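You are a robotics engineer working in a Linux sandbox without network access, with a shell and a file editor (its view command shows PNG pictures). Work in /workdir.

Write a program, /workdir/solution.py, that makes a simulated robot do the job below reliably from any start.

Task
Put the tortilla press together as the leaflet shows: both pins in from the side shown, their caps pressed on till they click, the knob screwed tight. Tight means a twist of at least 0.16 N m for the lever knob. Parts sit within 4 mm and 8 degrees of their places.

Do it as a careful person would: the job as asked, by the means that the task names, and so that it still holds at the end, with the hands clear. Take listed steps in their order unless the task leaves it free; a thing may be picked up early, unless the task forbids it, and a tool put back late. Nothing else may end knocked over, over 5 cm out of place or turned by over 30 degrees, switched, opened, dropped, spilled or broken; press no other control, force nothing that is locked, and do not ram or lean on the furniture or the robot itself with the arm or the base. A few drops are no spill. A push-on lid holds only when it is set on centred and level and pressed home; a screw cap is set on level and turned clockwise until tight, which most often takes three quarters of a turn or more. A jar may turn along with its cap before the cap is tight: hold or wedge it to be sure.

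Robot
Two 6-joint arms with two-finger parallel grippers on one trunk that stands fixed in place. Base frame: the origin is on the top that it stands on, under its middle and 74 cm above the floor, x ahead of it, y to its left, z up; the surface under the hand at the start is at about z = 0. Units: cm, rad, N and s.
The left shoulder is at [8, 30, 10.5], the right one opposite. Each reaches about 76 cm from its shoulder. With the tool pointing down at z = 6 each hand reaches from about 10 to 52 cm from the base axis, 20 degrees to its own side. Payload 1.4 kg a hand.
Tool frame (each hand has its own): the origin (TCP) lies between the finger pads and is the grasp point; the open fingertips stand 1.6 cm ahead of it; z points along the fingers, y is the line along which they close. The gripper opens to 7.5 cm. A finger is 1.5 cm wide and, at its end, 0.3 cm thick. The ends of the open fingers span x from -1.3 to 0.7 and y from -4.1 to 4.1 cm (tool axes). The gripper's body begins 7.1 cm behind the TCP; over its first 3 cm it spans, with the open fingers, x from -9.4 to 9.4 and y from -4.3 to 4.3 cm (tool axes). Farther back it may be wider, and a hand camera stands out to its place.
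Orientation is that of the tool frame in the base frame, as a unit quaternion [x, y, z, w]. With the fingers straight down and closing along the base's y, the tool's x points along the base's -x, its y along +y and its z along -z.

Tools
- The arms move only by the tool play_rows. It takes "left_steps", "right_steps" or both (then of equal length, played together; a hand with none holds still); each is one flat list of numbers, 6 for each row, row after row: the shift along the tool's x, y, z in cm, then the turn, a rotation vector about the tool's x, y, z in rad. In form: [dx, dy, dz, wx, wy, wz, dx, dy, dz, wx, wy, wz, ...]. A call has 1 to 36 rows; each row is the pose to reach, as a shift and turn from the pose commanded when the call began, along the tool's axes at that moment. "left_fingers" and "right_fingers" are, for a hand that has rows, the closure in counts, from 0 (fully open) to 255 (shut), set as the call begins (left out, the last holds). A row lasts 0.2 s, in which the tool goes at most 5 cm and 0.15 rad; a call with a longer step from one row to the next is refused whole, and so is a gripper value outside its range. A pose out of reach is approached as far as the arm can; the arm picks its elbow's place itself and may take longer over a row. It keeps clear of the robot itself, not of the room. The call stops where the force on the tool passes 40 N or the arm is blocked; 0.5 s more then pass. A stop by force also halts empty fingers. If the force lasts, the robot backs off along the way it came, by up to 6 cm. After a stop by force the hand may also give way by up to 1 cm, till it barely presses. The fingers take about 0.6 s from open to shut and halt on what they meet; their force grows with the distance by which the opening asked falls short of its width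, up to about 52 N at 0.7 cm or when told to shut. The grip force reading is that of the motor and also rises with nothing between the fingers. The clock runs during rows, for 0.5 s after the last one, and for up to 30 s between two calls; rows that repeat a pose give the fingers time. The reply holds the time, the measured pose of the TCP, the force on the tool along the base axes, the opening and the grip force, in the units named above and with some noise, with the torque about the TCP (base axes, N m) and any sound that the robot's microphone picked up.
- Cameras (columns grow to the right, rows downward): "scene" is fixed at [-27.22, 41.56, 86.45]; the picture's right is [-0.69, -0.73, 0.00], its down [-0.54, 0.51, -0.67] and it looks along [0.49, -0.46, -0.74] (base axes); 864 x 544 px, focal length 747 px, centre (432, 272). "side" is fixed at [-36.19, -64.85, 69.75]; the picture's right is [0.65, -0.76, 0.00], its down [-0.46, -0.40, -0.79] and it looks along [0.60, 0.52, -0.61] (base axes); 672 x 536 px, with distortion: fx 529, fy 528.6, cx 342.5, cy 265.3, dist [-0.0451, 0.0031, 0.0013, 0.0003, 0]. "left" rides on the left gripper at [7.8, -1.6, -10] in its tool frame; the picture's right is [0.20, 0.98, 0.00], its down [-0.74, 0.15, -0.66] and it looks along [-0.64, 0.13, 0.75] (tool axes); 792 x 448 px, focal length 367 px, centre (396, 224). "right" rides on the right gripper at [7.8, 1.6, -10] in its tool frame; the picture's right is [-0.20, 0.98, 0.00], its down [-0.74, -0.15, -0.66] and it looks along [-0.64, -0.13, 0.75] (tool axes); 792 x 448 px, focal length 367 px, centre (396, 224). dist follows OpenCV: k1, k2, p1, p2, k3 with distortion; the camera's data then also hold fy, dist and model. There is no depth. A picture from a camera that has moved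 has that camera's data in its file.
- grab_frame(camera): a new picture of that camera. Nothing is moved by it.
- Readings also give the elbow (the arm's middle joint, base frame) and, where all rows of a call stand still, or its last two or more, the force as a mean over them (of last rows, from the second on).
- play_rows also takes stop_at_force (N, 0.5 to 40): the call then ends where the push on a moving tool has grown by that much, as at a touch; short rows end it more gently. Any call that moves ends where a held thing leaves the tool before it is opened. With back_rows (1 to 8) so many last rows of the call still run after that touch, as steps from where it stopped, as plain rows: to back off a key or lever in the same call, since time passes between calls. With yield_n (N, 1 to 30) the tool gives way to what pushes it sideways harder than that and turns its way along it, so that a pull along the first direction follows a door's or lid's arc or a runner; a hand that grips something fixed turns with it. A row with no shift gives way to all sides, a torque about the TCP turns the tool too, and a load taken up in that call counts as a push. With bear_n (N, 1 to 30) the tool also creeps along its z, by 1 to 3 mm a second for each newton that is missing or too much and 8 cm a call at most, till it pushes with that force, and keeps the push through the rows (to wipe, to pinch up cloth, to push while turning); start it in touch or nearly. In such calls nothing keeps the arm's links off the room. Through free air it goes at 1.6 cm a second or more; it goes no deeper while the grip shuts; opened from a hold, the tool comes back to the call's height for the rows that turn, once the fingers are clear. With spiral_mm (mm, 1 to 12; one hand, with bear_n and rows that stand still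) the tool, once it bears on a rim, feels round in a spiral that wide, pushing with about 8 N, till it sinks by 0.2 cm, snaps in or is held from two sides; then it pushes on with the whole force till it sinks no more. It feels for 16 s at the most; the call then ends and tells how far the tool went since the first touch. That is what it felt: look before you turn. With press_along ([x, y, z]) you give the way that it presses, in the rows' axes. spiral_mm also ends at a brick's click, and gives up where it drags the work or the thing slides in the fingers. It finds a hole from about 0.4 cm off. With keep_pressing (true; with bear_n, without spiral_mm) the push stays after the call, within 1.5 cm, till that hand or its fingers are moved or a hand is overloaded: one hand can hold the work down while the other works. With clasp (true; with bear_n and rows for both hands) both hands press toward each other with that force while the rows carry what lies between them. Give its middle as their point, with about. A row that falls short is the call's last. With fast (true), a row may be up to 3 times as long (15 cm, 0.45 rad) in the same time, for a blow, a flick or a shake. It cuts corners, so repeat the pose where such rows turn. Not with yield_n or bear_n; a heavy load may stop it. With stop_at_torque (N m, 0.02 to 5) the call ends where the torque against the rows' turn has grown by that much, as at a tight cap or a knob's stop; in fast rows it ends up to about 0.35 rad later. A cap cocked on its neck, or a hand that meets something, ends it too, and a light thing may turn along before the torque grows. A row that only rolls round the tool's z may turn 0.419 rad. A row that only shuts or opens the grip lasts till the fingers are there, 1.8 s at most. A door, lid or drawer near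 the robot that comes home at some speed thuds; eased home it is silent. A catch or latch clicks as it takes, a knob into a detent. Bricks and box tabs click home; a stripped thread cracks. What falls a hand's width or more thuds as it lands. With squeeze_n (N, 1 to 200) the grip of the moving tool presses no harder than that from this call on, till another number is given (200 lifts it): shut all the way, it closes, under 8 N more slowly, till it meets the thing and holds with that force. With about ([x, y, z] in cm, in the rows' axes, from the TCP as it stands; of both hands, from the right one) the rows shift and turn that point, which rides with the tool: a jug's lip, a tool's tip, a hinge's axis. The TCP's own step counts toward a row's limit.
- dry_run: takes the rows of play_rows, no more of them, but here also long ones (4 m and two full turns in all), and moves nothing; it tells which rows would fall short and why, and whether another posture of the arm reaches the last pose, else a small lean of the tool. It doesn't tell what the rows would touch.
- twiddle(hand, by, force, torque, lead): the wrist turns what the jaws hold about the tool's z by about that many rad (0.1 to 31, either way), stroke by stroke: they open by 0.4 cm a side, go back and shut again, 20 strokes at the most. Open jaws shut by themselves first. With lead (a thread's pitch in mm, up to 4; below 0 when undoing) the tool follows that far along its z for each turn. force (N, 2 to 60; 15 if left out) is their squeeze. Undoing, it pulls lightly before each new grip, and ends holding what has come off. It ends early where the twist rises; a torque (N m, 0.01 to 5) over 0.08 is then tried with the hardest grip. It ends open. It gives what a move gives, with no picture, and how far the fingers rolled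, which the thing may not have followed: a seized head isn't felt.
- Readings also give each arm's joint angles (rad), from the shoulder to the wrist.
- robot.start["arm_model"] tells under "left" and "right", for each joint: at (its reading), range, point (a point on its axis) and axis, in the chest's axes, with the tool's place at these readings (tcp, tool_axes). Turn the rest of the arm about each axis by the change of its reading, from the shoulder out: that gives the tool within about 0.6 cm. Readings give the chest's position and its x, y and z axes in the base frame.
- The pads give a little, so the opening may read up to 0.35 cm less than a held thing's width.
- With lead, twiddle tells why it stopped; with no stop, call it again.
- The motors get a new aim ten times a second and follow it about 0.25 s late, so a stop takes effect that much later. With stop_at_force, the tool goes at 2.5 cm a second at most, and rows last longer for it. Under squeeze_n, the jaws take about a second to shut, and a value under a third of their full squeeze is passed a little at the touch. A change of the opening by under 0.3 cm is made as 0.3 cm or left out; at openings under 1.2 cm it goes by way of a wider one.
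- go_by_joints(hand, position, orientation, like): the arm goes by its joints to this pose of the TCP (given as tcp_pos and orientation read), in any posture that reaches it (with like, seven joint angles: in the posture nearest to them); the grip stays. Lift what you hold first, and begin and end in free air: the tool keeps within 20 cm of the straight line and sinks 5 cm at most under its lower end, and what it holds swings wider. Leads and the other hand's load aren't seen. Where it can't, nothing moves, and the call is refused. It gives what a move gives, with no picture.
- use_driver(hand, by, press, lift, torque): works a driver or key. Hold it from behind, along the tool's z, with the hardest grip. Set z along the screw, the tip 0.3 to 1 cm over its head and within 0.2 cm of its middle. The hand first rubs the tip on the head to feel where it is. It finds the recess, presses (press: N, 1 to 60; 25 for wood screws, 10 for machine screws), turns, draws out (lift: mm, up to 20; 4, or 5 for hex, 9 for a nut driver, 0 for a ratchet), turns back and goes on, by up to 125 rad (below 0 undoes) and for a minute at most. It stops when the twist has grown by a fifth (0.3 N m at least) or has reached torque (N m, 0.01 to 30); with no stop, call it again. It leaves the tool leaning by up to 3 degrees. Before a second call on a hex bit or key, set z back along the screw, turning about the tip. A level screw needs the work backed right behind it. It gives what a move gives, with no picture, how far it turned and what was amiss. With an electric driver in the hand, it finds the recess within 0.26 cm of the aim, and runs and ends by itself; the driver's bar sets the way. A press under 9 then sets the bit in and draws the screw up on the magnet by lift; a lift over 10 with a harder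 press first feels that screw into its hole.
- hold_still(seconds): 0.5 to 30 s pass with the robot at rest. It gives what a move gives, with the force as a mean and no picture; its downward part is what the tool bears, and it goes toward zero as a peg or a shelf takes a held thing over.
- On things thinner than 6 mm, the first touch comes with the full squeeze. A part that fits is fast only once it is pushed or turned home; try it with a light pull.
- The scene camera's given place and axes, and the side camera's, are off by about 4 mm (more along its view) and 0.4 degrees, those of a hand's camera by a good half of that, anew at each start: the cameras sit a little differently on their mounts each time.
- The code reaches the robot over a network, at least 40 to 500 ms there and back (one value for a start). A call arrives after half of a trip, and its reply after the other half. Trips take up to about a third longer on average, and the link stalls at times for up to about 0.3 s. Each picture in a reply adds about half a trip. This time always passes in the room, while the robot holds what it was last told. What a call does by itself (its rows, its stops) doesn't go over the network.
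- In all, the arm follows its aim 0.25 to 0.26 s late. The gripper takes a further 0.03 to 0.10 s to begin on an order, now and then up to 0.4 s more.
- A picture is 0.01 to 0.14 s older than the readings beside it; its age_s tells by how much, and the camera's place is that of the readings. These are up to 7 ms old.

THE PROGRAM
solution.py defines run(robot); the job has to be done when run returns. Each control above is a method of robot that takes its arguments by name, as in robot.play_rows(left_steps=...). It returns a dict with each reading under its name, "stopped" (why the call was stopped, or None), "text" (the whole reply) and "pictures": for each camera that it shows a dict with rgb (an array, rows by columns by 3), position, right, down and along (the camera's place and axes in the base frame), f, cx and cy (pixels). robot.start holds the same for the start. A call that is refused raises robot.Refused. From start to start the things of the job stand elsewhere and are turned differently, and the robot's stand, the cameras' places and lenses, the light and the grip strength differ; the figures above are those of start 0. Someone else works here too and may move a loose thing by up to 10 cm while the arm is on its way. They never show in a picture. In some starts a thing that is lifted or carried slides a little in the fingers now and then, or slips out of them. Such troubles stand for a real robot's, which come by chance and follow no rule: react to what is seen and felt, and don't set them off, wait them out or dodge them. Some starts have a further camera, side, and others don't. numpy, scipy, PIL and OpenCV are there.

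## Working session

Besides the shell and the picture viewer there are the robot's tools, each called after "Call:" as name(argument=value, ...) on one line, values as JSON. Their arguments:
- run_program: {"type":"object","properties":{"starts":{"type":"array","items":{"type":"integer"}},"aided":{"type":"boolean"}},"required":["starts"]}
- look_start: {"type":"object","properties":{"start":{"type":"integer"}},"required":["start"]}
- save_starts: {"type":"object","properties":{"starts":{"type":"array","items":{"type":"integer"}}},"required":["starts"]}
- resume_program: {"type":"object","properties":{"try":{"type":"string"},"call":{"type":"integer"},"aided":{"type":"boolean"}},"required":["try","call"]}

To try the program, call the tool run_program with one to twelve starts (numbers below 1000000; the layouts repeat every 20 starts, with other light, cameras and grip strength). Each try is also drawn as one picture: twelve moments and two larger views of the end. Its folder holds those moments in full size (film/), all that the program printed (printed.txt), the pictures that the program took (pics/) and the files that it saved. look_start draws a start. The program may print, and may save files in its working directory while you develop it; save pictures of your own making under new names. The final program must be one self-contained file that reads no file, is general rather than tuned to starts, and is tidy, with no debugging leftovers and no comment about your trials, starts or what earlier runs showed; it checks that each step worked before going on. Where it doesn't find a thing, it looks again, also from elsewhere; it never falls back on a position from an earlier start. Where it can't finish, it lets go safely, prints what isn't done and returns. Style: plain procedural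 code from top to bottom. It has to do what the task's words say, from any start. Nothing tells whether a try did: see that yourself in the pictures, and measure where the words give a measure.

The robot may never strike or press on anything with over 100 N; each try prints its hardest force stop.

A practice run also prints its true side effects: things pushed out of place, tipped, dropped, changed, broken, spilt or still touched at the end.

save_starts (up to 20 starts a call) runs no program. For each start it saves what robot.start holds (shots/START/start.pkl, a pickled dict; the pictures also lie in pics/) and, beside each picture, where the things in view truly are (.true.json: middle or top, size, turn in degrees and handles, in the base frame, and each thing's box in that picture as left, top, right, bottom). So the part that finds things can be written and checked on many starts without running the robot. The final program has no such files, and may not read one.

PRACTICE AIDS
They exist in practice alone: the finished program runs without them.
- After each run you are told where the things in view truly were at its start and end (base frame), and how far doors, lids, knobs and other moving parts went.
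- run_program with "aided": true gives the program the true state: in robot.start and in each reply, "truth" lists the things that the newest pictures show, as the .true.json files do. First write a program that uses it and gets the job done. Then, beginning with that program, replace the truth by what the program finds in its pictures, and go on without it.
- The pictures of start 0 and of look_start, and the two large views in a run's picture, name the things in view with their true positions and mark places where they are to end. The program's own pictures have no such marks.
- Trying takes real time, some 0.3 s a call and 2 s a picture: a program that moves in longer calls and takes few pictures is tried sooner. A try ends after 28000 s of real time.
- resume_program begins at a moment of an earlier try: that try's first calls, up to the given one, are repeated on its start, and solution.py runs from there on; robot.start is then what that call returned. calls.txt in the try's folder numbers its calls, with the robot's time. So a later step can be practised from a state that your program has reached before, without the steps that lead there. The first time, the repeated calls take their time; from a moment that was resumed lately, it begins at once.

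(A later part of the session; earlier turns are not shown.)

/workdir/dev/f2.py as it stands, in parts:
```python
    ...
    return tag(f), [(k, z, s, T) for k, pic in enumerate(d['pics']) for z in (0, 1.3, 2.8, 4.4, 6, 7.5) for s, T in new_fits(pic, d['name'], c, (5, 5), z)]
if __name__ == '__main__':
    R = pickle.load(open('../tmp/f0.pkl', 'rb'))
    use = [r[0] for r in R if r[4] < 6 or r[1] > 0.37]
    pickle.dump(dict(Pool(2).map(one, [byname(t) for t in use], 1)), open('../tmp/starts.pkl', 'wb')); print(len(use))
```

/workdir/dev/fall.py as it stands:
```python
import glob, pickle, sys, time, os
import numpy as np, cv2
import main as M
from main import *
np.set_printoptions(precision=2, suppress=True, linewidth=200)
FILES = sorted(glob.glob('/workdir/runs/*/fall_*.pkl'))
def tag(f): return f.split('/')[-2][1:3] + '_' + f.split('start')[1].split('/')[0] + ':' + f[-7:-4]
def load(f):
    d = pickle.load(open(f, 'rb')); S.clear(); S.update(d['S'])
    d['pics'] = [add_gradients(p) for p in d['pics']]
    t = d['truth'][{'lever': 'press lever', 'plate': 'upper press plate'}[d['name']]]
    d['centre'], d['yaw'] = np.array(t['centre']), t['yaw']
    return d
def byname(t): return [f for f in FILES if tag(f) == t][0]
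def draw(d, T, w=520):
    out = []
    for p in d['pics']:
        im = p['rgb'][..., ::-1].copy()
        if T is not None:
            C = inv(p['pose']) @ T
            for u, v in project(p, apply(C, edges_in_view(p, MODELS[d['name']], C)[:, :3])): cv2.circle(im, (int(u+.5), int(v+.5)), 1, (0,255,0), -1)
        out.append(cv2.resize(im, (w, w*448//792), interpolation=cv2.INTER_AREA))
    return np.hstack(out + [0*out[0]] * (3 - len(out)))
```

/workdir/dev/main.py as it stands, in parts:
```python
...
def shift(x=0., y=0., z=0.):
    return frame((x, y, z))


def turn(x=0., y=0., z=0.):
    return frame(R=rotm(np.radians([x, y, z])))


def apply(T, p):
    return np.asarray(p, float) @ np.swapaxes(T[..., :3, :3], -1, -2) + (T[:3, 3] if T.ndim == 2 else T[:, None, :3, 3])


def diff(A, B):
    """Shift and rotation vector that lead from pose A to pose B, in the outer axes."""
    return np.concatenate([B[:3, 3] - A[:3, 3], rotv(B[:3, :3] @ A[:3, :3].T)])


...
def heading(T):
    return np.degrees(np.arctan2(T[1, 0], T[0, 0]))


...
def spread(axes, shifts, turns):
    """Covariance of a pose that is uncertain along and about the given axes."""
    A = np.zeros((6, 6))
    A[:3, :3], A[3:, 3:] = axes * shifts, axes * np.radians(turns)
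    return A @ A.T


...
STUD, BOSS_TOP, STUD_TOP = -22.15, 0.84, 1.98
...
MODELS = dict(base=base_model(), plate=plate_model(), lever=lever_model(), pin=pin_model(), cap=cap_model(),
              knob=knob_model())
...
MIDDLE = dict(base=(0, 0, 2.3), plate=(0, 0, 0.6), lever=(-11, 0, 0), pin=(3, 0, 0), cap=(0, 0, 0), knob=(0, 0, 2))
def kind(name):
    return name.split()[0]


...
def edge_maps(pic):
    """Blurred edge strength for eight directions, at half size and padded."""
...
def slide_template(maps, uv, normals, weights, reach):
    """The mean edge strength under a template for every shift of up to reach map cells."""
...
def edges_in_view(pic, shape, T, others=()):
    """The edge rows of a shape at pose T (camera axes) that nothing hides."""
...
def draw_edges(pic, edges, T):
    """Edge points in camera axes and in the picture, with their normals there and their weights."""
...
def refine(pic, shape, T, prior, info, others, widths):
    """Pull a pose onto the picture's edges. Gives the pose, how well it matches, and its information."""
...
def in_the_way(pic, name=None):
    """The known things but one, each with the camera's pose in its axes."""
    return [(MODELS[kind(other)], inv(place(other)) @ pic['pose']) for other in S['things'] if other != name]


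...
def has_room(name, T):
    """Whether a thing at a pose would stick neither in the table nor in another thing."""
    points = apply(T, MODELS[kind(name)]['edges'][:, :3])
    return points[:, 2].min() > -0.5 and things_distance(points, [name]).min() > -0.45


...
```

```bash
cd /workdir/dev; cat > f3.py <<'E'
from fall import *
from multiprocessing import Pool
ST = pickle.load(open('../tmp/starts.pkl', 'rb'))
TUM = [shift(STUD / 2 + x) @ turn(z=a) @ turn(x=roll) @ shift(-STUD / 2) for a in (0, 180) for roll in range(0, 360, 30) for x in np.arange(-3, 3.1, 0.6)]
def fit_all(pics, name, T):
    shape, poses = MODELS[kind(name)], [None] * len(pics)
    for widths in ((8, 5), (4, 3), (2.2, 1.5)):
        cov, scores = spread(np.eye(3), 1.5, 15), []
        for k, pic in enumerate(pics):
            R, to_camera = np.kron(np.eye(2), pic['pose'][:3, :3]), inv(pic['pose'])
            start = T if poses[k] is None else poses[k]
            fitted, score, H = refine(pic, shape, to_camera @ start, to_camera @ T, R.T @ inv(cov) @ R, in_the_way(pic, name), widths)
            T = poses[k] = pic['pose'] @ fitted
            cov = R @ inv(H) @ R.T + spread(np.eye(3), 0.2, 0.6)
            scores.append(score)
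    return np.mean(scores), T, np.array(scores)
def rough(pics, name, T):
    scores = []
    for pic in pics:
        C = inv(pic['pose']) @ T
        edges = edges_in_view(pic, MODELS[kind(name)], C)[::2]
        scores.append(slide_template(edge_maps(pic), *draw_edges(pic, edges, C)[1:], 4).max() if len(edges) else 0)
    return np.mean(scores)
def one(t):
    d = load(byname(t)); pics, name = d['pics'], 'lever'; t0 = time.process_time()
    starts = [(k, T) for k in range(3) for z in (0, 1.3, 2.8, 4.4, 6, 7.5) for T in [x[3] for x in ST[t] if x[:2] == (k, z)][:2]]
    fits = [fit_all(pics[k:] + pics[:k], name, T) for k, T in starts]
    if not fits: return None
    best = []
    for _, T, _ in sorted(fits, key=lambda fit: -fit[0]):
        if len(best) < 2 and all(norm(apply(inv(other) @ T, [(0, 0, 0), (STUD, 0, 0)])[:, 1:]) > 0.8 for other in best):
            best.append(T)
    t1 = time.process_time()
    c = sorted((T @ u for T in best for u in TUM), key=lambda T: -rough(pics, name, T))[:12]
    fits += [fit_all(pics, name, T) for T in c]
    fits = sorted([f for f in fits if has_room(name, f[1])], key=lambda f: -f[0])
    if not fits: return None
    s, T, ss = fits[0]
    second = max([f[0] for f in fits if norm(diff(T, f[1])[3:]) > 0.5], default=0)
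    return t, s, T, norm(apply(T, MIDDLE['lever']) - d['centre']), ss, second, t1 - t0, time.process_time() - t1
if __name__ == '__main__':
    R = [r for r in Pool(2).map(one, list(ST), 1) if r]; pickle.dump(R, open('../tmp/f3.pkl', 'wb')); print(np.mean([r[6:] for r in R], 0))
E
cat > f4.py <<'E'
from fall import *
O = {r[0]: r for r in pickle.load(open('../tmp/f0.pkl', 'rb'))}
roll = lambda T: int(np.degrees(np.arctan2(*T[2, 1:3])))
R = sorted(pickle.load(open('../tmp/f3.pkl', 'rb')), key=lambda r: -r[1])
for r in R:
    o = O[r[0]]
    print('%s %.2f/%.2f e%.0f h%d r%d (%.2f%s)' % (r[0][3:], r[1], r[5], r[3], heading(r[2]), roll(r[2]), o[1], '' if norm(diff(o[2], r[2])[3:]) < 0.5 else '!'), end='; ')
E
export OMP_NUM_THREADS=1; timeout 575 python3 f3.py && python3 f4.py
```

```text
[4.18 3.43]
3:120 0.77/0.76 e1 h-3 r2 (0.58); 3:128 0.75/0.75 e1 h-2 r1 (0.53); 3:124 0.74/0.72 e1 h-2 r0 (0.50); 13:054 0.73/0.71 e1 h1 r-90 (0.39!); 3:116 0.72/0.69 e1 h-3 r0 (0.58); 9:126 0.72/0.70 e1 h0 r179 (0.49!); 13:060 0.72/0.44 e1 h1 r-91 (0.42!); 13:038 0.71/0.49 e1 h1 r-91 (0.39!); 3:077 0.71/0.47 e1 h-27 r-98 (0.43); 13:083 0.71/0.40 e1 h0 r0 (0.38); 13:065 0.71/0.70 e1 h2 r-91 (0.54); 13:048 0.71/0.66 e1 h1 r-91 (0.38!); 13:045 0.71/0.68 e1 h1 r-91 (0.38!); 13:095 0.71/0.39 e1 h4 r0 (0.64); 13:086 0.69/0.40 e1 h0 r0 (0.55); 6:042 0.69/0.66 e1 h8 r91 (0.47!); 4:111 0.69/0.67 e1 h-1 r-91 (0.41!); 4:118 0.68/0.67 e1 h-1 r-91 (0.53!); 4:114 0.68/0.67 e1 h-1 r-91 (0.65); 6:084 0.67/0.65 e1 h27 r93 (0.39!); 4:130 0.67/0.66 e1 h-1 r-90 (0.58!); 3:089 0.67/0.63 e1 h8 r2 (0.50!); 13:070 0.67/0.27 e1 h0 r-1 (0.29); 3:082 0.67/0.39 e1 h74 r0 (0.53); 6:097 0.66/0.63 e1 h26 r94 (0.33); 4:124 0.66/0.64 e1 h-1 r-93 (0.48!); 9:063 0.66/0.64 e1 h-4 r-132 (0.37!); 4:086 0.66/0.63 e2 h138 r135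 (0.63); 9:115 0.66/0.64 e1 h-4 r-131 (0.40!); 4:081 0.66/0.64 e1 h2 r173 (0.64); 4:052 0.66/0.64 e1 h8 r179 (0.55!); 3:056 0.65/0.59 e1 h-2 r-1 (0.49); 0:044 0.65/0.38 e1 h0 r0 (0.48); 6:120 0.65/0.62 e1 h27 r94 (0.47); 6:094 0.65/0.62 e1 h27 r95 (0.36); 0:156 0.65/0.36 e1 h-14 r0 (0.50); 6:048 0.65/0.62 e1 h26 r-86 (0.31!); 3:094 0.64/0.39 e1 h75 r0 (0.50); 3:070 0.64/0.62 e1 h-2 r2 (0.45); 3:101 0.64/0.63 e1 h23 r3 (0.54); 3:063 0.64/0.49 e1 h0 r-2 (0.58); 9:103 0.64/0.34 e1 h-4 r48 (0.30); 0:065 0.64/0.37 e1 h-15 r1 (0.62); 4:076 0.63/0.61 e1 h0 r179 (0.60); 8:053 0.63/0.43 e1 h-13 r2 (0.49); 0:151 0.63/0.59 e0 h0 r-24 (0.52); 8:057 0.61/0.61 e1 h-13 r0 (0.43); 0:060 0.61/0.60 e1 h-1 r24 (0.48); 4:045 0.60/0.33 e1 h0 r0 (0.55); 4:071 0.60/0.57 e1 h2 r-169 (0.53!); 8:065 0.60/0.59 e1 h-13 r0 (0.47); 0:072 0.60/0.57 e0 h0 r-23 (0.33); 0:053 0.59/0.27 e1 h-3 r-1 (0.49); 8:061 0.59/0.31 e1 h-13 r0 (0.52); 4:097 0.57/0.43 e1 h150 r1 (0.54); 3:109 0.57/0.36 e3 h13 r0 (0.44); 4:091 0.55/0.54 e2 h134 r86 (0.59); 0:111 0.53/0.49 e52 h-3 r-85 (0.44); 8:038 0.52/0.39 e1 h-1 r152 (0.24!); 0:134 0.51/0.48 e52 h0 r95 (0.44!); 0:077 0.48/0.43 e53 h1 r-86 (0.39!); 9:046 0.47/0.44 e13 h-3 r123 (0.35!); 0:083 0.47/0.47 e53 h0 r95 (0.43); 9:121 0.46/0.37 e5 h177 r-24 (0.47!); 9:091 0.46/0.45 e34 h-3 r105 (0.47!); 12:138 0.46/0.46 e2 h0 r-4 (0.48!); 12:121 0.45/0.44 e0 h-2 r173 (0.42!); 0:138 0.45/0.43 e52 h178 r-8 (0.42); 4:061 0.44/0.41 e2 h-178 r177 (0.31!); 12:142 0.44/0.42 e1 h-3 r-11 (0.47!); 8:048 0.43/0.40 e2 h5 r-25 (0.46!); 9:051 0.43/0.43 e38 h0 r-2 (0.43!); 0:080 0.43/0.43 e52 h-179 r-8 (0.39!); 0:106 0.43/0.41 e52 h-1 r-82 (0.40!); 12:043 0.42/0.38 e5 h-179 r0 (0.33!); 9:068 0.42/0.40 e34 h-4 r81 (0.42); 12:087 0.41/0.40 e39 h173 r30 (0.40!); 12:065 0.39/0.31 e8 h-174 r-23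 (0.30!); 9:077 0.39/0.37 e1 h175 r-45 (0.33!); 6:055 0.39/0.38 e1 h-153 r20 (0.36!); 12:131 0.38/0.35 e3 h177 r106 (0.34!); 6:067 0.38/0.37 e44 h178 r16 (0.40!); 9:100 0.36/0.34 e1 h-4 r6 (0.37!); 9:060 0.36/0.35 e5 h-2 r7 (0.40!); 12:080 0.32/0.24 e1 h1 r3 (0.30!); 
```

```bash
cd /workdir/dev; cat > f5.py <<'E'
from fall import *
R = {r[0]: r for r in pickle.load(open('../tmp/f3.pkl', 'rb'))}
cv2.imwrite('../tmp/s.png', np.vstack([draw(load(byname(t)), R[t][2] if t in R else None, 480) for t in sys.argv[1:]]))
E
python3 f5.py 24_12:043 24_12:121 24_4:061 24_9:046 24_6:055
```

```text
(no output)
```

View /workdir/tmp/s.png

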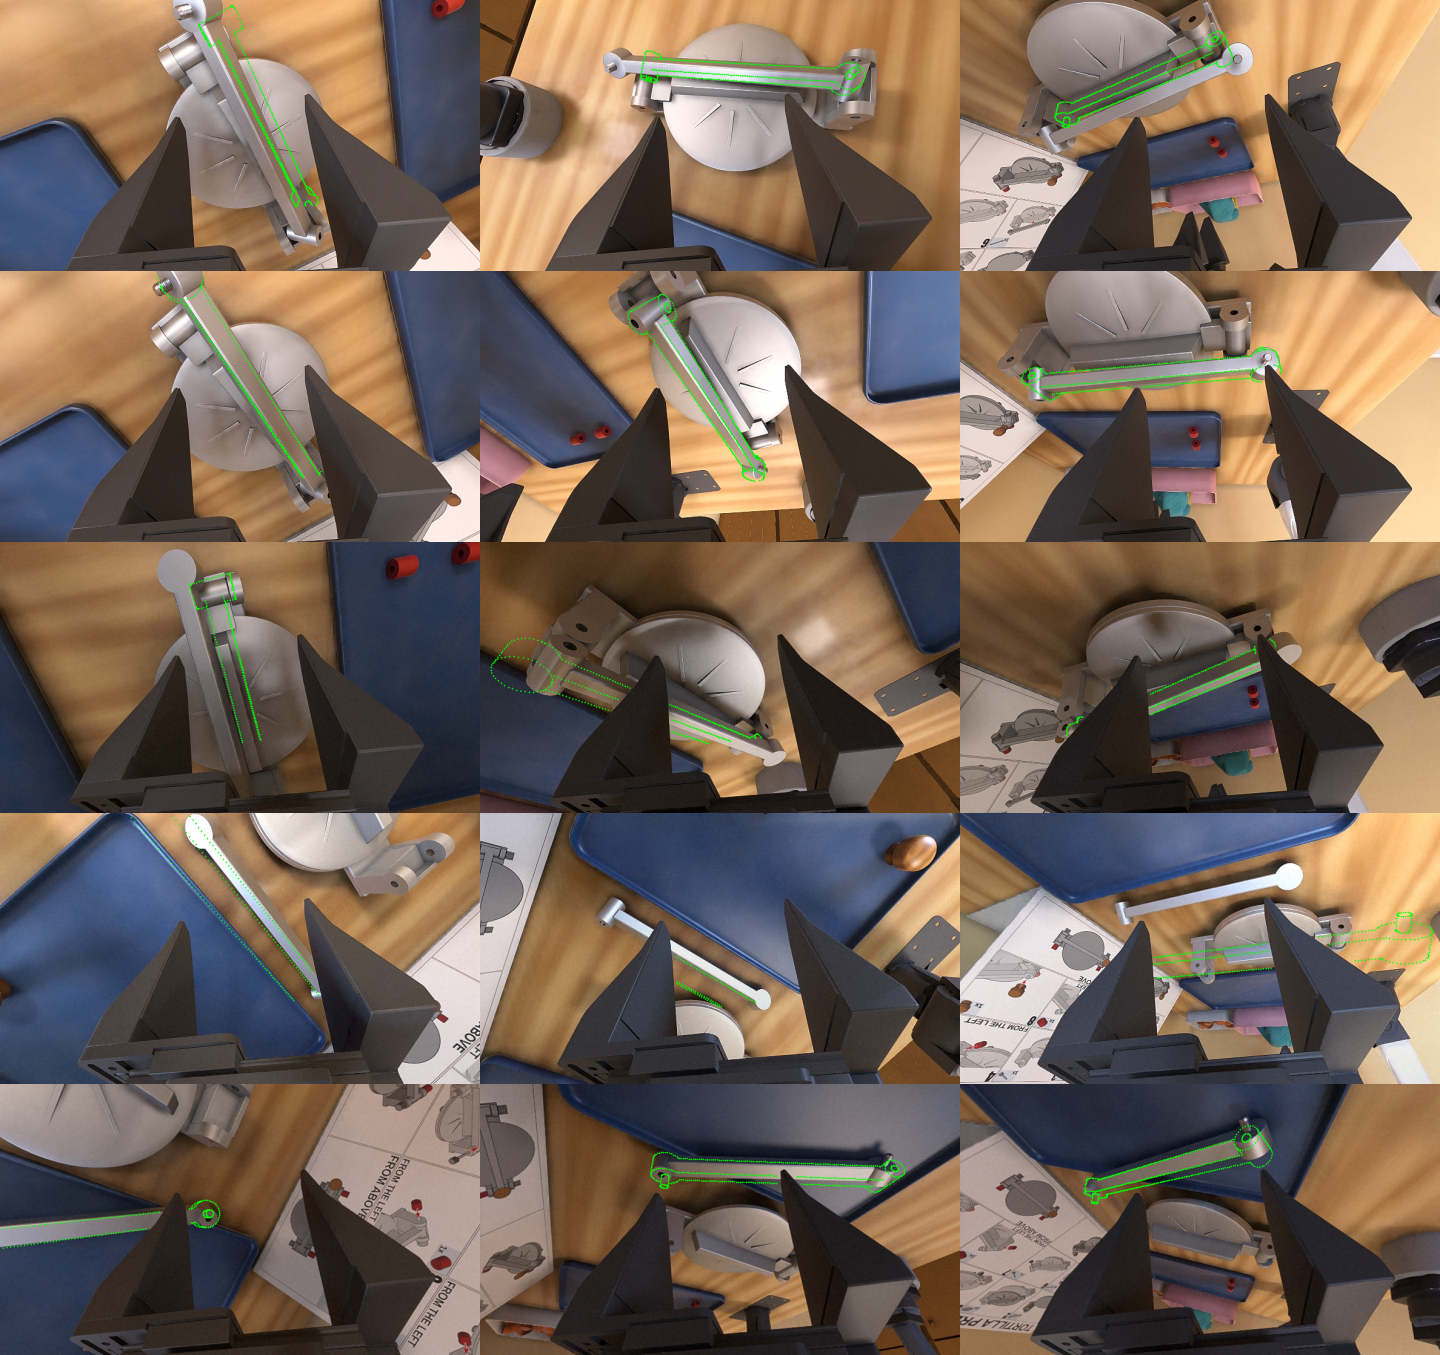

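```bash
cd /workdir; wc -l src/*; cat src/e_handling.py
```

```text
   267 src/a_geometry.py
   212 src/b_state.py
   410 src/c_vision.py
   368 src/d_motion.py
   366 src/e_handling.py
   543 src/f_steps.py
    68 src/z_run.py
  2234 total
# ---------------------------------------------------------------- searching

USER = dict(base='right', plate='left', lever='right', pin='right', cap='left', knob='right')
VIEW_DISTANCE = dict(base=26, plate=23, lever=24, pin=17, cap=17, knob=18)
HEAP = (0, 1.3, 2.8, 4.4, 6)  # heights at which a fallen thing is looked for
TUMBLES = dict(lever=[shift(STUD / 2) @ turn(z=a) @ turn(x=roll) @ shift(-STUD / 2)
                      for a in (0, 180) for roll in range(0, 360, 45)],
               pin=[turn(y=a) for a in (20, -20)])


def overview():
    return [snap(camera) for camera in ('scene', 'side') if camera in S['cameras']]


def usual_area(what):
    """The middle and half size of the area where a kind of part is laid out."""
    if what == 'base':
        return np.mean([T[:2, 3] for T in S['trays'].values()], 0) - (3, 0), (18, 11)
    return S['trays'][USER[what]][:2, 3], TRAY_HALF


def new_fits(pic, name, centre, half, z=0.):
    """Fits of a thing that lies z over the table, but for those that only show another, known thing."""
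    what, eye = kind(name), pic['pose'][:3, 3]
    twins = [apply(place(other), MIDDLE[what]) - eye for other in S['things'] if other != name and kind(other) == what]
    fits = [(score, shift(z=z) @ T) for score, T in search(dict(pic, pose=shift(z=-z) @ pic['pose']), what, centre, half)]
    apart = 1.3 if what == 'cap' else 3
    return [(score, T) for score, T in fits
            if all(norm(np.cross(twin, unit(apply(T, MIDDLE[what]) - eye))) > apart for twin in twins)]


def guesses(name, last):
    """Poses to look for a thing at: where it was, what the fixed cameras show, then all over the table."""
    what = kind(name)
    centre, half = usual_area(what)
    weights = 1, 1, 1, 5, 5, 5 * (what in ('base', 'plate'))
    if last is not None:
        yield last
    for area in ((centre, half), ((28, usual_area('base')[0][1]), (26, 48))):
        tried = []
        fits = [fit for pic in overview() for fit in new_fits(pic, name, *area)]
        for score, T in sorted(fits, key=lambda fit: -fit[0]):
            if score > 0.33 and len(tried) < 3 and all(norm(diff(T, other) * weights) > 7 for other in tried):
                tried.append(T)
                yield T
    spots = list(itertools.product((14, 28, 42), usual_area('base')[0][1] + np.arange(-2.5, 2.6) * 15))
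    for x, y in sorted(spots, key=lambda spot: norm(spot - (centre if last is None else last[:2, 3])))[:12]:
        yield lying(what, x, y, 0)


def recognise(pic, name, guess):
    """Take the best fit of a lying thing round a guess, if there is a good one."""
    what, results, before = kind(name), [], (dict(S['things']), S['x'].copy(), S['P'].copy())
    doubts = (1.2, 1.2, 0.06), (0.3, 2 if what in ('pin', 'cap') else 0.3, 7)
    for k, T in enumerate([guess] + [T for _, T in new_fits(pic, name, apply(guess, MIDDLE[what]), (10, 10))[:3]]):
        believe(name, 'table', T, *doubts)
        results.append((match(pic, name, new=True)[0], k, T))
    score, _, T = max(results)
    believe(name, 'table', T, *doubts)
    found = score > GOOD_FIT[what] + 0.07
    if found:
        correct(*match(pic, name)[1])
    else:
        S['things'], S['x'], S['P'] = before
    trace('observe', pic, name, score * found, 'new')
    return found


def fit_in_all(pics, name, T):
    """Pull a pose onto the edges in several pictures. Gives the mean score and the pose."""
    shape = MODELS[kind(name)]
    for width in (7, 5, 3.5, 2.2, 1.5):
        cov, scores = spread(np.eye(3), 1.5, 15), []
        for pic in pics:
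            R, prior = np.kron(np.eye(2), pic['pose'][:3, :3]), inv(pic['pose']) @ T
            fitted, score, H = refine(pic, shape, prior, prior, R.T @ inv(cov) @ R, in_the_way(pic, name), (width,))
            T, cov = pic['pose'] @ fitted, R @ inv(H) @ R.T + spread(np.eye(3), 0.08, 0.3)
            scores.append(score)
    return np.mean(scores), T


def has_room(name, T):
    """Whether a thing at a pose would stick neither in the table nor in another thing."""
    points = apply(T, MODELS[kind(name)]['edges'][:, :3])
    return points[:, 2].min() > -0.5 and things_distance(points, [name]).min() > -0.45


def fit_fallen(pics, name, centre):
    """The best score and pose of a thing near a point: first fitted as if it lay flat at some height, then tumbled."""
    fits = [fit_in_all(pics[k:] + pics[:k], name, T) for k, pic in enumerate(pics) for z in HEAP
            for _, T in new_fits(pic, name, centre, (5, 5), z)[:3]]
    best = []
    for _, T in sorted(fits, key=lambda fit: -fit[0]):
        if len(best) < 3 and all(norm(diff(T, other) * [1, 1, 1, 5, 5, 5]) > 1 for other in best):
            best.append(T)
    fits += [fit_in_all(pics, name, T @ tumble) for T in best for tumble in TUMBLES.get(kind(name), ())]
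    return max((fit for fit in fits if has_room(name, fit[1])), key=lambda fit: fit[0], default=(0, None))


def recognise_fallen(pic, name, guess):
    """Fit a thing that may lie askew, or on top of something, in pictures from three sides."""
    hand, what = pic['camera'], kind(name)
    fits = [fit for z in HEAP for fit in new_fits(pic, name, apply(guess, MIDDLE[what]), (10, 10), z)]
    score, guess = max(fits, key=lambda fit: fit[0], default=(0, None))
    if score < 0.33:
        return False
    sides = (0.7, 0.5 * SIDE[hand], 1), (-0.5, SIDE[hand], 0.8)
    further = [view(hand, {name: landmarks(name, guess)}, side, VIEW_DISTANCE[what], 7.5) for side in sides]
    pics = [pic, *filter(None, further)]
    trace('keep', name, pics, guess)
    score, T = fit_fallen(pics, name, apply(guess, MIDDLE[what]))
    trace('note', 'fell', score, *([T[:3, 3], T[2, :3], heading(T)] if score else []))
    if score > GOOD_FIT[what]:
        believe(name, 'table', T, 0.2, 1.5)
        observe(pics[-1], name)
    return score > GOOD_FIT[what]


def tell_ends(hand, name):
    """Look at an end of a lying cap, and learn from the dark bore or its absence which way round it lies."""
    for end in (-1, 1):
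        pic = view(hand, {name: landmarks(name)}, place(name)[:3, :3] @ (end, 0, 0.9), VIEW_DISTANCE['cap'], 7.5)
        if pic and observe(pic, name):
            T = inv(pic['pose']) @ place(name)
            facing, ring = unit(inv(T)[:3, 3])[0], spokes(np.array([1., 0, 0]), 16)
            face = (np.sign(facing) * CAP_HALF, 0, 0)
            middle, rim = [colours_at(pic, T, np.vstack([r * ring for r in radii]) + face)[:, 0]
                           for radii in ((0.08, 0.2), (0.5, 0.6))]
            if abs(facing) > 0.4 and len(middle) + len(rim) > 56:
                trace('note', 'ends', facing, np.median(rim) - np.percentile(middle, 25))
                if (np.median(rim) - np.percentile(middle, 25) > 0.2) != (facing > 0):
                    believe(name, 'table', level(place(name)) @ turn(z=180), (0.3, 0.3, 0.06), (0.3, 2, 4))
                return True
    return False


def find(hand, name):
    """Look for a lying thing until a hand's camera shows it."""
    what = kind(name)
    last = level(place(name)) if name in S['things'] else S['lost'].get(name)
    for guess in guesses(name, last):
        marks = np.vstack([landmarks(name, guess), apply(guess, MIDDLE[what]) + 4 * spokes(np.array([0, 0, 1.]), 8)])
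        pic = view(hand, {name: marks}, (-0.3, 0.35 * SIDE[hand] * (what == 'base'), 1), VIEW_DISTANCE[what], 7.5)
        found = pic and (recognise_fallen if name in S['lost'] else recognise)(pic, name, guess)
        if found and (what != 'cap' or tell_ends(hand, name)):
            return
    raise RuntimeError(f'the {what} was not found')


def look_at_base(hand, side):
    pic = 'base' in S['things'] and view(hand, {'base': landmarks('base')}, side, VIEW_DISTANCE['base'], 7.5)
    return bool(pic) and observe(pic, 'base')


def survey():
    """Find the trays and the large parts, and learn the arms' errors by looking at them from several sides."""
    if not find_trays(overview()):
        play({hand: rows(hand, [S[hand]['q'] + (0, -0.5, 0, -0.2, 0, 0)]) for hand in HANDS})
        if not find_trays(overview()):
            raise RuntimeError('the trays were not found')
    find('right', 'base')
    for hand, side in (('right', (0.6, -0.5, 1)), ('right', (-0.6, -1, 1)),
                       ('left', (-0.3, 0.35, 1)), ('left', (0.6, 0.6, 1))):
        park(OTHER[hand])
        if not look_at_base(hand, side):
            find(hand, 'base')
    for name in ('plate', 'lever', 'knob'):
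        find(USER[name], name)
    pic = snap('scene')
    for name in ('base', 'plate', 'lever'):
        score, update = match(pic, name)
        trace('observe', pic, name, score, False)
        if score:
            correct(*update)
    find_trays(S['album'])


# ---------------------------------------------------------------- picking up and putting down

def gripping(point, yaw=0., roll=0., lean=0., pad=0.):
    """The tool's pose with a spot on its pads at a point: pointing down, then leant forward, rolled and yawed."""
    return shift(*point) @ turn(z=yaw) @ turn(x=roll) @ DOWN @ turn(y=-lean) @ shift(z=-pad)


ROLLS = (0, -12, 12, -24, 24)
GRIPS = dict(
    base=[gripping((x, 0, z - 0.2), yaw, 0, lean, 0.3)
          for lean in (10, 30, -10) for x, z in (LOW, TALL) for yaw in (0, 180)],
    plate=[gripping((-0.7, 0, 2.45), yaw, 0, lean, 0.7) for yaw in (0, 180) for lean in (0, 15)],
    lever=[gripping((-11.3, 0, 0), yaw, 0, lean, 0.95) for yaw in (0, 180) for lean in (0, 15)],
    pin=[gripping((-0.1, 0, 0), yaw, 0, lean, 0.95) for yaw in (0, -7, -14, 180) for lean in (15, 7, 0, -7)],
    cap=[gripping((-0.15, 0, 0), yaw, 0, lean, 1) for lean in (25, 15, 5, -5) for yaw in (0, 10)]
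    + [gripping((-0.15, 0, 0), 180, 0, lean, 1) for lean in (15, 0)],
    knob=[gripping((0, 0, 2.45), yaw, 0, lean, 0.4)
          for lean in (10, 0, -10) for yaw in sorted(range(-150, 181, 30), key=abs)])


def wide(what):
    """The opening with which a part is approached."""
    return min(7.5, WIDTH[what] + 2.6)


def resting(name):
    """A lying thing's pose as it is gripped: a long thing's without a roll, the knob's with no heading."""
    T = place(name)
    if name == 'knob':
        return frame(T[:3, 3])
    return T if name in ('base', 'plate') else level(T) @ turn(y=-np.degrees(np.arcsin(T[2, 0])))


def toppled(name):
    """The angle by which the lever has rolled over; 0 if it is upright."""
    roll = np.degrees(np.arctan2(*place(name)[2, 1:3]))
    return roll if name == 'lever' and abs(roll) > 6 else 0


def usable_grips(hand, name, goals, margin):
    """The grips with which a thing can be taken through all poses of one of the goals."""
    what = kind(name)
    grips = GRIPS[what][:4] if what == 'cap' else GRIPS[what]  # only a leaning hand leaves the other one room to press
    return [G for G in grips
            if any(all(can_be_at(hand, T @ G, WIDTH[what], THINGS, margin) for T in goal) for goal in goals)]


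def first_grip(hand, name, grips, T, margin=0.1):
    """The first of the grips in which a thing can be lifted from a pose."""
    return next((G for G in grips if can_be_at(hand, T @ G, wide(kind(name)), [name], margin)
                 and solve_arm(hand, shift(z=5) @ T @ G)[1] > 0.02), None)


def tight_grips(hand, name):
    """Grips for a thing that lies against something: moved sideways, so that one finger comes down close along it."""
    what = kind(name)
    for G in GRIPS[what]:
        probes = apply(resting(name) @ G, [(0, s * (WIDTH[what] / 2 + 0.7), 1) for s in (1, -1)])
        room = np.minimum(rim_distance(probes), things_distance(probes, [name]))
        G = G @ shift(y=np.sign(room[0] - room[1]) * (1.4 if what in ('pin', 'cap') else 0.95))
        if can_be_at(hand, resting(name) @ G, wide(what), [name], 0.03, -0.3):
            yield G


def free_spots(name):
    """Poses in which a thing could lie clear of the rims and of the other things, the nearest first."""
    what, here = kind(name), apply(place(name), MIDDLE[kind(name)])
    points = MODELS[what]['edges'][::6, :3]
    for dx, dy in sorted(itertools.product(np.arange(-16, 17, 2), repeat=2), key=norm):
        for a in sorted(range(-180, 180, 15), key=lambda a: abs(wrap(a - dict(pin=90, cap=-90).get(what, 0)))):
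            T = lying(what, here[0] + dx, here[1] + dy, a)
            spread_out = apply(T, points)
            if rim_distance(spread_out).min() > 1.2 and room_distance(spread_out + (0, 0, 3)).min() > 1.5 \
                    and things_distance(spread_out, [name]).min() > 2:
                yield T


def grasp(hand, name, G):
    """Shut the fingers on a thing, looking at it on the way down."""
    what = kind(name)
    tolerance = 0.13 if what in ('pin', 'cap') else 0.3
    travel(hand, shift(z=5) @ resting(name) @ G, wide(what))
    for height in (2.2, 0):
        if not observe(snap(hand), name):
            glide(hand, shift(z=5 - 2 * height) @ tool_pose(hand))
            if name not in S['lost']:
                find(hand, name)
            raise RuntimeError(f'the {what} was not where it had been seen')
        goal = shift(z=height) @ resting(name) @ G
        if not glide(hand, goal, stop_at_force=12) or not height and not settle(hand, goal, tolerance):
            glide(hand, shift(z=5) @ goal)
            raise RuntimeError(f'the fingers met something at the {what}')
    set_fingers(hand, WIDTH[what] + 0.5)
    set_fingers(hand, 0, squeeze_n=200)
    trace('grasp', hand, name, diff(inv(G), relative(name, hand)))
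    if not -0.5 < gap(hand) - WIDTH[what] < (1.1 if toppled(name) else 0.3):
        set_fingers(hand, wide(what))
        glide(hand, shift(z=5) @ tool_pose(hand))
        if name != 'base':
            S['lost'][name] = place(name)
        raise RuntimeError(f'the grip on the {what} failed')
    S['lost'].pop(name, None)
    squared = inv(G) @ turn(z=wrap(2 * heading(G)) / 2) @ turn(x=toppled(name))
    tilt = 2.5 if what != 'pin' else 6 if name in S['taken'] else 1.5  # a pin lies level only on its rest
    believe(name, hand, shift(y=-squared[1, 3]) @ squared, (0.2, 0.03, 0.2), (0.5, tilt, 0.5))
    S['taken'].add(name)


def let_go(hand, on='table', spare=2.):
    """Stop pushing, open the fingers and lift them off the thing, which then counts as lying on another."""
    name = held_by(hand)
    relax(hand)
    T = relative(name, on)
    if on == 'table':
        T = lying(kind(name), *apply(T, MIDDLE[kind(name)])[:2], heading(T))
    believe(name, on, T, *(((0.7, 0.7, 0.05), (0.3, 0.3, 4)) if on == 'table' else (0.2, 1.5)))
    set_fingers(hand, min(7.5, WIDTH[kind(name)] + spare))
    S[hand]['ahead'], closing = [], tool_pose(hand)[:3, 1]
    glide(hand, shift(*4 * unit((0, 0, 1) - closing[2] * closing)) @ tool_pose(hand))


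def holding(name, pose):
    """The tool's pose that puts the thing it holds at a pose."""
    return pose @ inv(relative(name, parent(name)))


def set_down(hand, pose):
    name = held_by(hand)
    travel(hand, holding(name, shift(z=3) @ pose))
    settle(hand, holding(name, shift(z=1) @ pose), 0.3)
    glide(hand, holding(name, shift(z=-0.4) @ pose), 0.5)
    let_go(hand)


def lay_down(hand):
    """Put what a hand holds on a free spot on its own side."""
    name = held_by(hand)
    if name:
        park(hand)
        for T in free_spots(name):
            if all(can_be_at(hand, holding(name, shift(z=z) @ T), gap(hand) + 2, [name]) for z in (0, 4)):
                return set_down(hand, T)
        raise RuntimeError(f'there is no free spot for the {kind(name)}')


def better_spot(hand, name, useful):
    """A grip that a thing allows where it lies, and a pose to let it go in, so that a useful grip can be had."""
    possible = [G for G in GRIPS[kind(name)] if first_grip(hand, name, [G], resting(name)) is not None]
    possible = possible or list(tight_grips(hand, name))
    tip = np.clip(toppled(name), -45, 45)
    tipping = shift(z=abs(tip) / 30) @ turn(x=-tip)
    for T in free_spots(name) if possible else ():
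        if first_grip(hand, name, useful, T, 0.25) is not None:
            G = first_grip(hand, name, possible, T @ tipping)
            if G is not None:
                return G, T @ tipping @ turn(x=toppled(name))
    raise RuntimeError(f'the {kind(name)} cannot be gripped where it lies')


def pick_up(name, goals):
    """Lift a thing in a grip that suits one of the goals; where none can be had, lay it down better first."""
    hand = USER[kind(name)]
    if parent(name) == hand:
        doubt(name, (0.2, 0, 0.2), (0, 3, 0))
        seen = observe(snap(hand), name)
        if seen and any(all(solve_arm(hand, holding(name, T))[1] > 0.03 for T in goal) for goal in goals):
            return
        lay_down(hand)
    park(OTHER[hand])
    useful = usable_grips(hand, name, goals, 0.1) or usable_grips(hand, name, goals, 0.03)
    if not useful:
        raise RuntimeError(f'the place for the {kind(name)} is out of reach')
    for _ in range(5):
        if name not in S['things'] or name in S['lost']:
            find(hand, name)
        G, spot, roll = first_grip(hand, name, useful, resting(name)), None, toppled(name)
        if G is None or roll:
            G, spot = better_spot(hand, name, useful)
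        grasp(hand, name, G)
        glide(hand, shift(z=4.5) @ tool_pose(hand), 1)
        if spot is None:
            observe(snap(hand), name)
            return
        set_down(hand, spot)
        if roll:
            S['lost'][name] = place(name)
    raise RuntimeError(f'the {kind(name)} could not be turned to a good grip')
```

```bash
cd /workdir; cat src/z_run.py; cat dev/f3.py; cat dev/fall.py; cat dev/f4.py
```

```text
# ---------------------------------------------------------------- the job

STEPS = [('find the base', survey),
         ('set the base out', set_out_base),
         ('fit the plate', fit_hinged, 'plate'),
         ('fit the first pin', fit_pin, 'pin 1'),
         ('fit the first cap', fit_cap, 'cap 1'),
         ('fit the lever', fit_hinged, 'lever'),
         ('fit the second pin', fit_pin, 'pin 2'),
         ('fit the second cap', fit_cap, 'cap 2'),
         ('fit the knob', fit_knob),
         ('straighten the lever', straighten_lever)]


def draw_back():
    """Stop pushing, let go of the press and draw back from it."""
    relax(*HANDS)
    for hand in HANDS:
        if held_by(hand) == 'base':
            let_go(hand)
        if S[hand]['ahead'] and not held_by(hand) and gap(hand) > 0.5:
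            set_fingers(hand, min(7.5, gap(hand) + 2))
        withdraw(hand)


def regroup(slack):
    """After trouble: draw back, see where the base is, and set it right if it is too far off."""
    draw_back()
    if 'plate' in (*S['things'], *S['lost']):
        hand = 'right' if held_by('left') else 'left'
        if not held_by(OTHER[hand]):
            park(OTHER[hand])
        if not look_at_base(hand, (0, 0.6 * SIDE[hand], 1)):
            find(hand, 'base')
        set_out_base(slack)


def attempt(words, step, *arguments):
    try:
        step(*arguments)
    except (RuntimeError, S['robot'].Refused) as trouble:
        print(f'Trouble ({words}): {trouble}')
        trace('note', 'TROUBLE', trouble)
        return False
    return True


def work_through(steps):
    """Do the steps in their order, each in up to six attempts, and end with the hands empty and clear."""
    for k, step in enumerate(steps):
        trace('stage', step[0])
        for slack in (1.25, 1.25, 1.25, 0.6, 0.6, 9):
            if attempt(*step):
                break
            attempt('draw back', regroup, slack)
        else:
            print('Not done:', ', '.join(words for words, *_ in steps[k:]))
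            break
    else:
        print('The press is put together.')
    for hand in HANDS:
        attempt('let go', lay_down, hand)
        attempt('take the hands clear', park, hand)


def run(robot):
    begin(robot)
    work_through(STEPS)
from fall import *
from multiprocessing import Pool
ST = pickle.load(open('../tmp/starts.pkl', 'rb'))
TUM = [shift(STUD / 2 + x) @ turn(z=a) @ turn(x=roll) @ shift(-STUD / 2) for a in (0, 180) for roll in range(0, 360, 30) for x in np.arange(-3, 3.1, 0.6)]
def fit_all(pics, name, T):
    shape, poses = MODELS[kind(name)], [None] * len(pics)
    for widths in ((8, 5), (4, 3), (2.2, 1.5)):
        cov, scores = spread(np.eye(3), 1.5, 15), []
        for k, pic in enumerate(pics):
            R, to_camera = np.kron(np.eye(2), pic['pose'][:3, :3]), inv(pic['pose'])
            start = T if poses[k] is None else poses[k]
            fitted, score, H = refine(pic, shape, to_camera @ start, to_camera @ T, R.T @ inv(cov) @ R, in_the_way(pic, name), widths)
            T = poses[k] = pic['pose'] @ fitted
            cov = R @ inv(H) @ R.T + spread(np.eye(3), 0.2, 0.6)
            scores.append(score)
    return np.mean(scores), T, np.array(scores)
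def rough(pics, name, T):
    scores = []
    for pic in pics:
        C = inv(pic['pose']) @ T
        edges = edges_in_view(pic, MODELS[kind(name)], C)[::2]
        scores.append(slide_template(edge_maps(pic), *draw_edges(pic, edges, C)[1:], 4).max() if len(edges) else 0)
    return np.mean(scores)
def one(t):
    d = load(byname(t)); pics, name = d['pics'], 'lever'; t0 = time.process_time()
    starts = [(k, T) for k in range(3) for z in (0, 1.3, 2.8, 4.4, 6, 7.5) for T in [x[3] for x in ST[t] if x[:2] == (k, z)][:2]]
    fits = [fit_all(pics[k:] + pics[:k], name, T) for k, T in starts]
    if not fits: return None
    best = []
    for _, T, _ in sorted(fits, key=lambda fit: -fit[0]):
        if len(best) < 2 and all(norm(apply(inv(other) @ T, [(0, 0, 0), (STUD, 0, 0)])[:, 1:]) > 0.8 for other in best):
            best.append(T)
    t1 = time.process_time()
    c = sorted((T @ u for T in best for u in TUM), key=lambda T: -rough(pics, name, T))[:12]
    fits += [fit_all(pics, name, T) for T in c]
    fits = sorted([f for f in fits if has_room(name, f[1])], key=lambda f: -f[0])
    if not fits: return None
    s, T, ss = fits[0]
    second = max([f[0] for f in fits if norm(diff(T, f[1])[3:]) > 0.5], default=0)
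    return t, s, T, norm(apply(T, MIDDLE['lever']) - d['centre']), ss, second, t1 - t0, time.process_time() - t1
if __name__ == '__main__':
    R = [r for r in Pool(2).map(one, list(ST), 1) if r]; pickle.dump(R, open('../tmp/f3.pkl', 'wb')); print(np.mean([r[6:] for r in R], 0))
import glob, pickle, sys, time, os
import numpy as np, cv2
import main as M
from main import *
np.set_printoptions(precision=2, suppress=True, linewidth=200)
FILES = sorted(glob.glob('/workdir/runs/*/fall_*.pkl'))
def tag(f): return f.split('/')[-2][1:3] + '_' + f.split('start')[1].split('/')[0] + ':' + f[-7:-4]
def load(f):
    d = pickle.load(open(f, 'rb')); S.clear(); S.update(d['S'])
    d['pics'] = [add_gradients(p) for p in d['pics']]
    t = d['truth'][{'lever': 'press lever', 'plate': 'upper press plate'}[d['name']]]
    d['centre'], d['yaw'] = np.array(t['centre']), t['yaw']
    return d
def byname(t): return [f for f in FILES if tag(f) == t][0]
def draw(d, T, w=520):
    out = []
    for p in d['pics']:
        im = p['rgb'][..., ::-1].copy()
        if T is not None:
            C = inv(p['pose']) @ T
            for u, v in project(p, apply(C, edges_in_view(p, MODELS[d['name']], C)[:, :3])): cv2.circle(im, (int(u+.5), int(v+.5)), 1, (0,255,0), -1)
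        out.append(cv2.resize(im, (w, w*448//792), interpolation=cv2.INTER_AREA))
    return np.hstack(out + [0*out[0]] * (3 - len(out)))
from fall import *
O = {r[0]: r for r in pickle.load(open('../tmp/f0.pkl', 'rb'))}
roll = lambda T: int(np.degrees(np.arctan2(*T[2, 1:3])))
R = sorted(pickle.load(open('../tmp/f3.pkl', 'rb')), key=lambda r: -r[1])
for r in R:
    o = O[r[0]]
    print('%s %.2f/%.2f e%.0f h%d r%d (%.2f%s)' % (r[0][3:], r[1], r[5], r[3], heading(r[2]), roll(r[2]), o[1], '' if norm(diff(o[2], r[2])[3:]) < 0.5 else '!'), end='; ')
```

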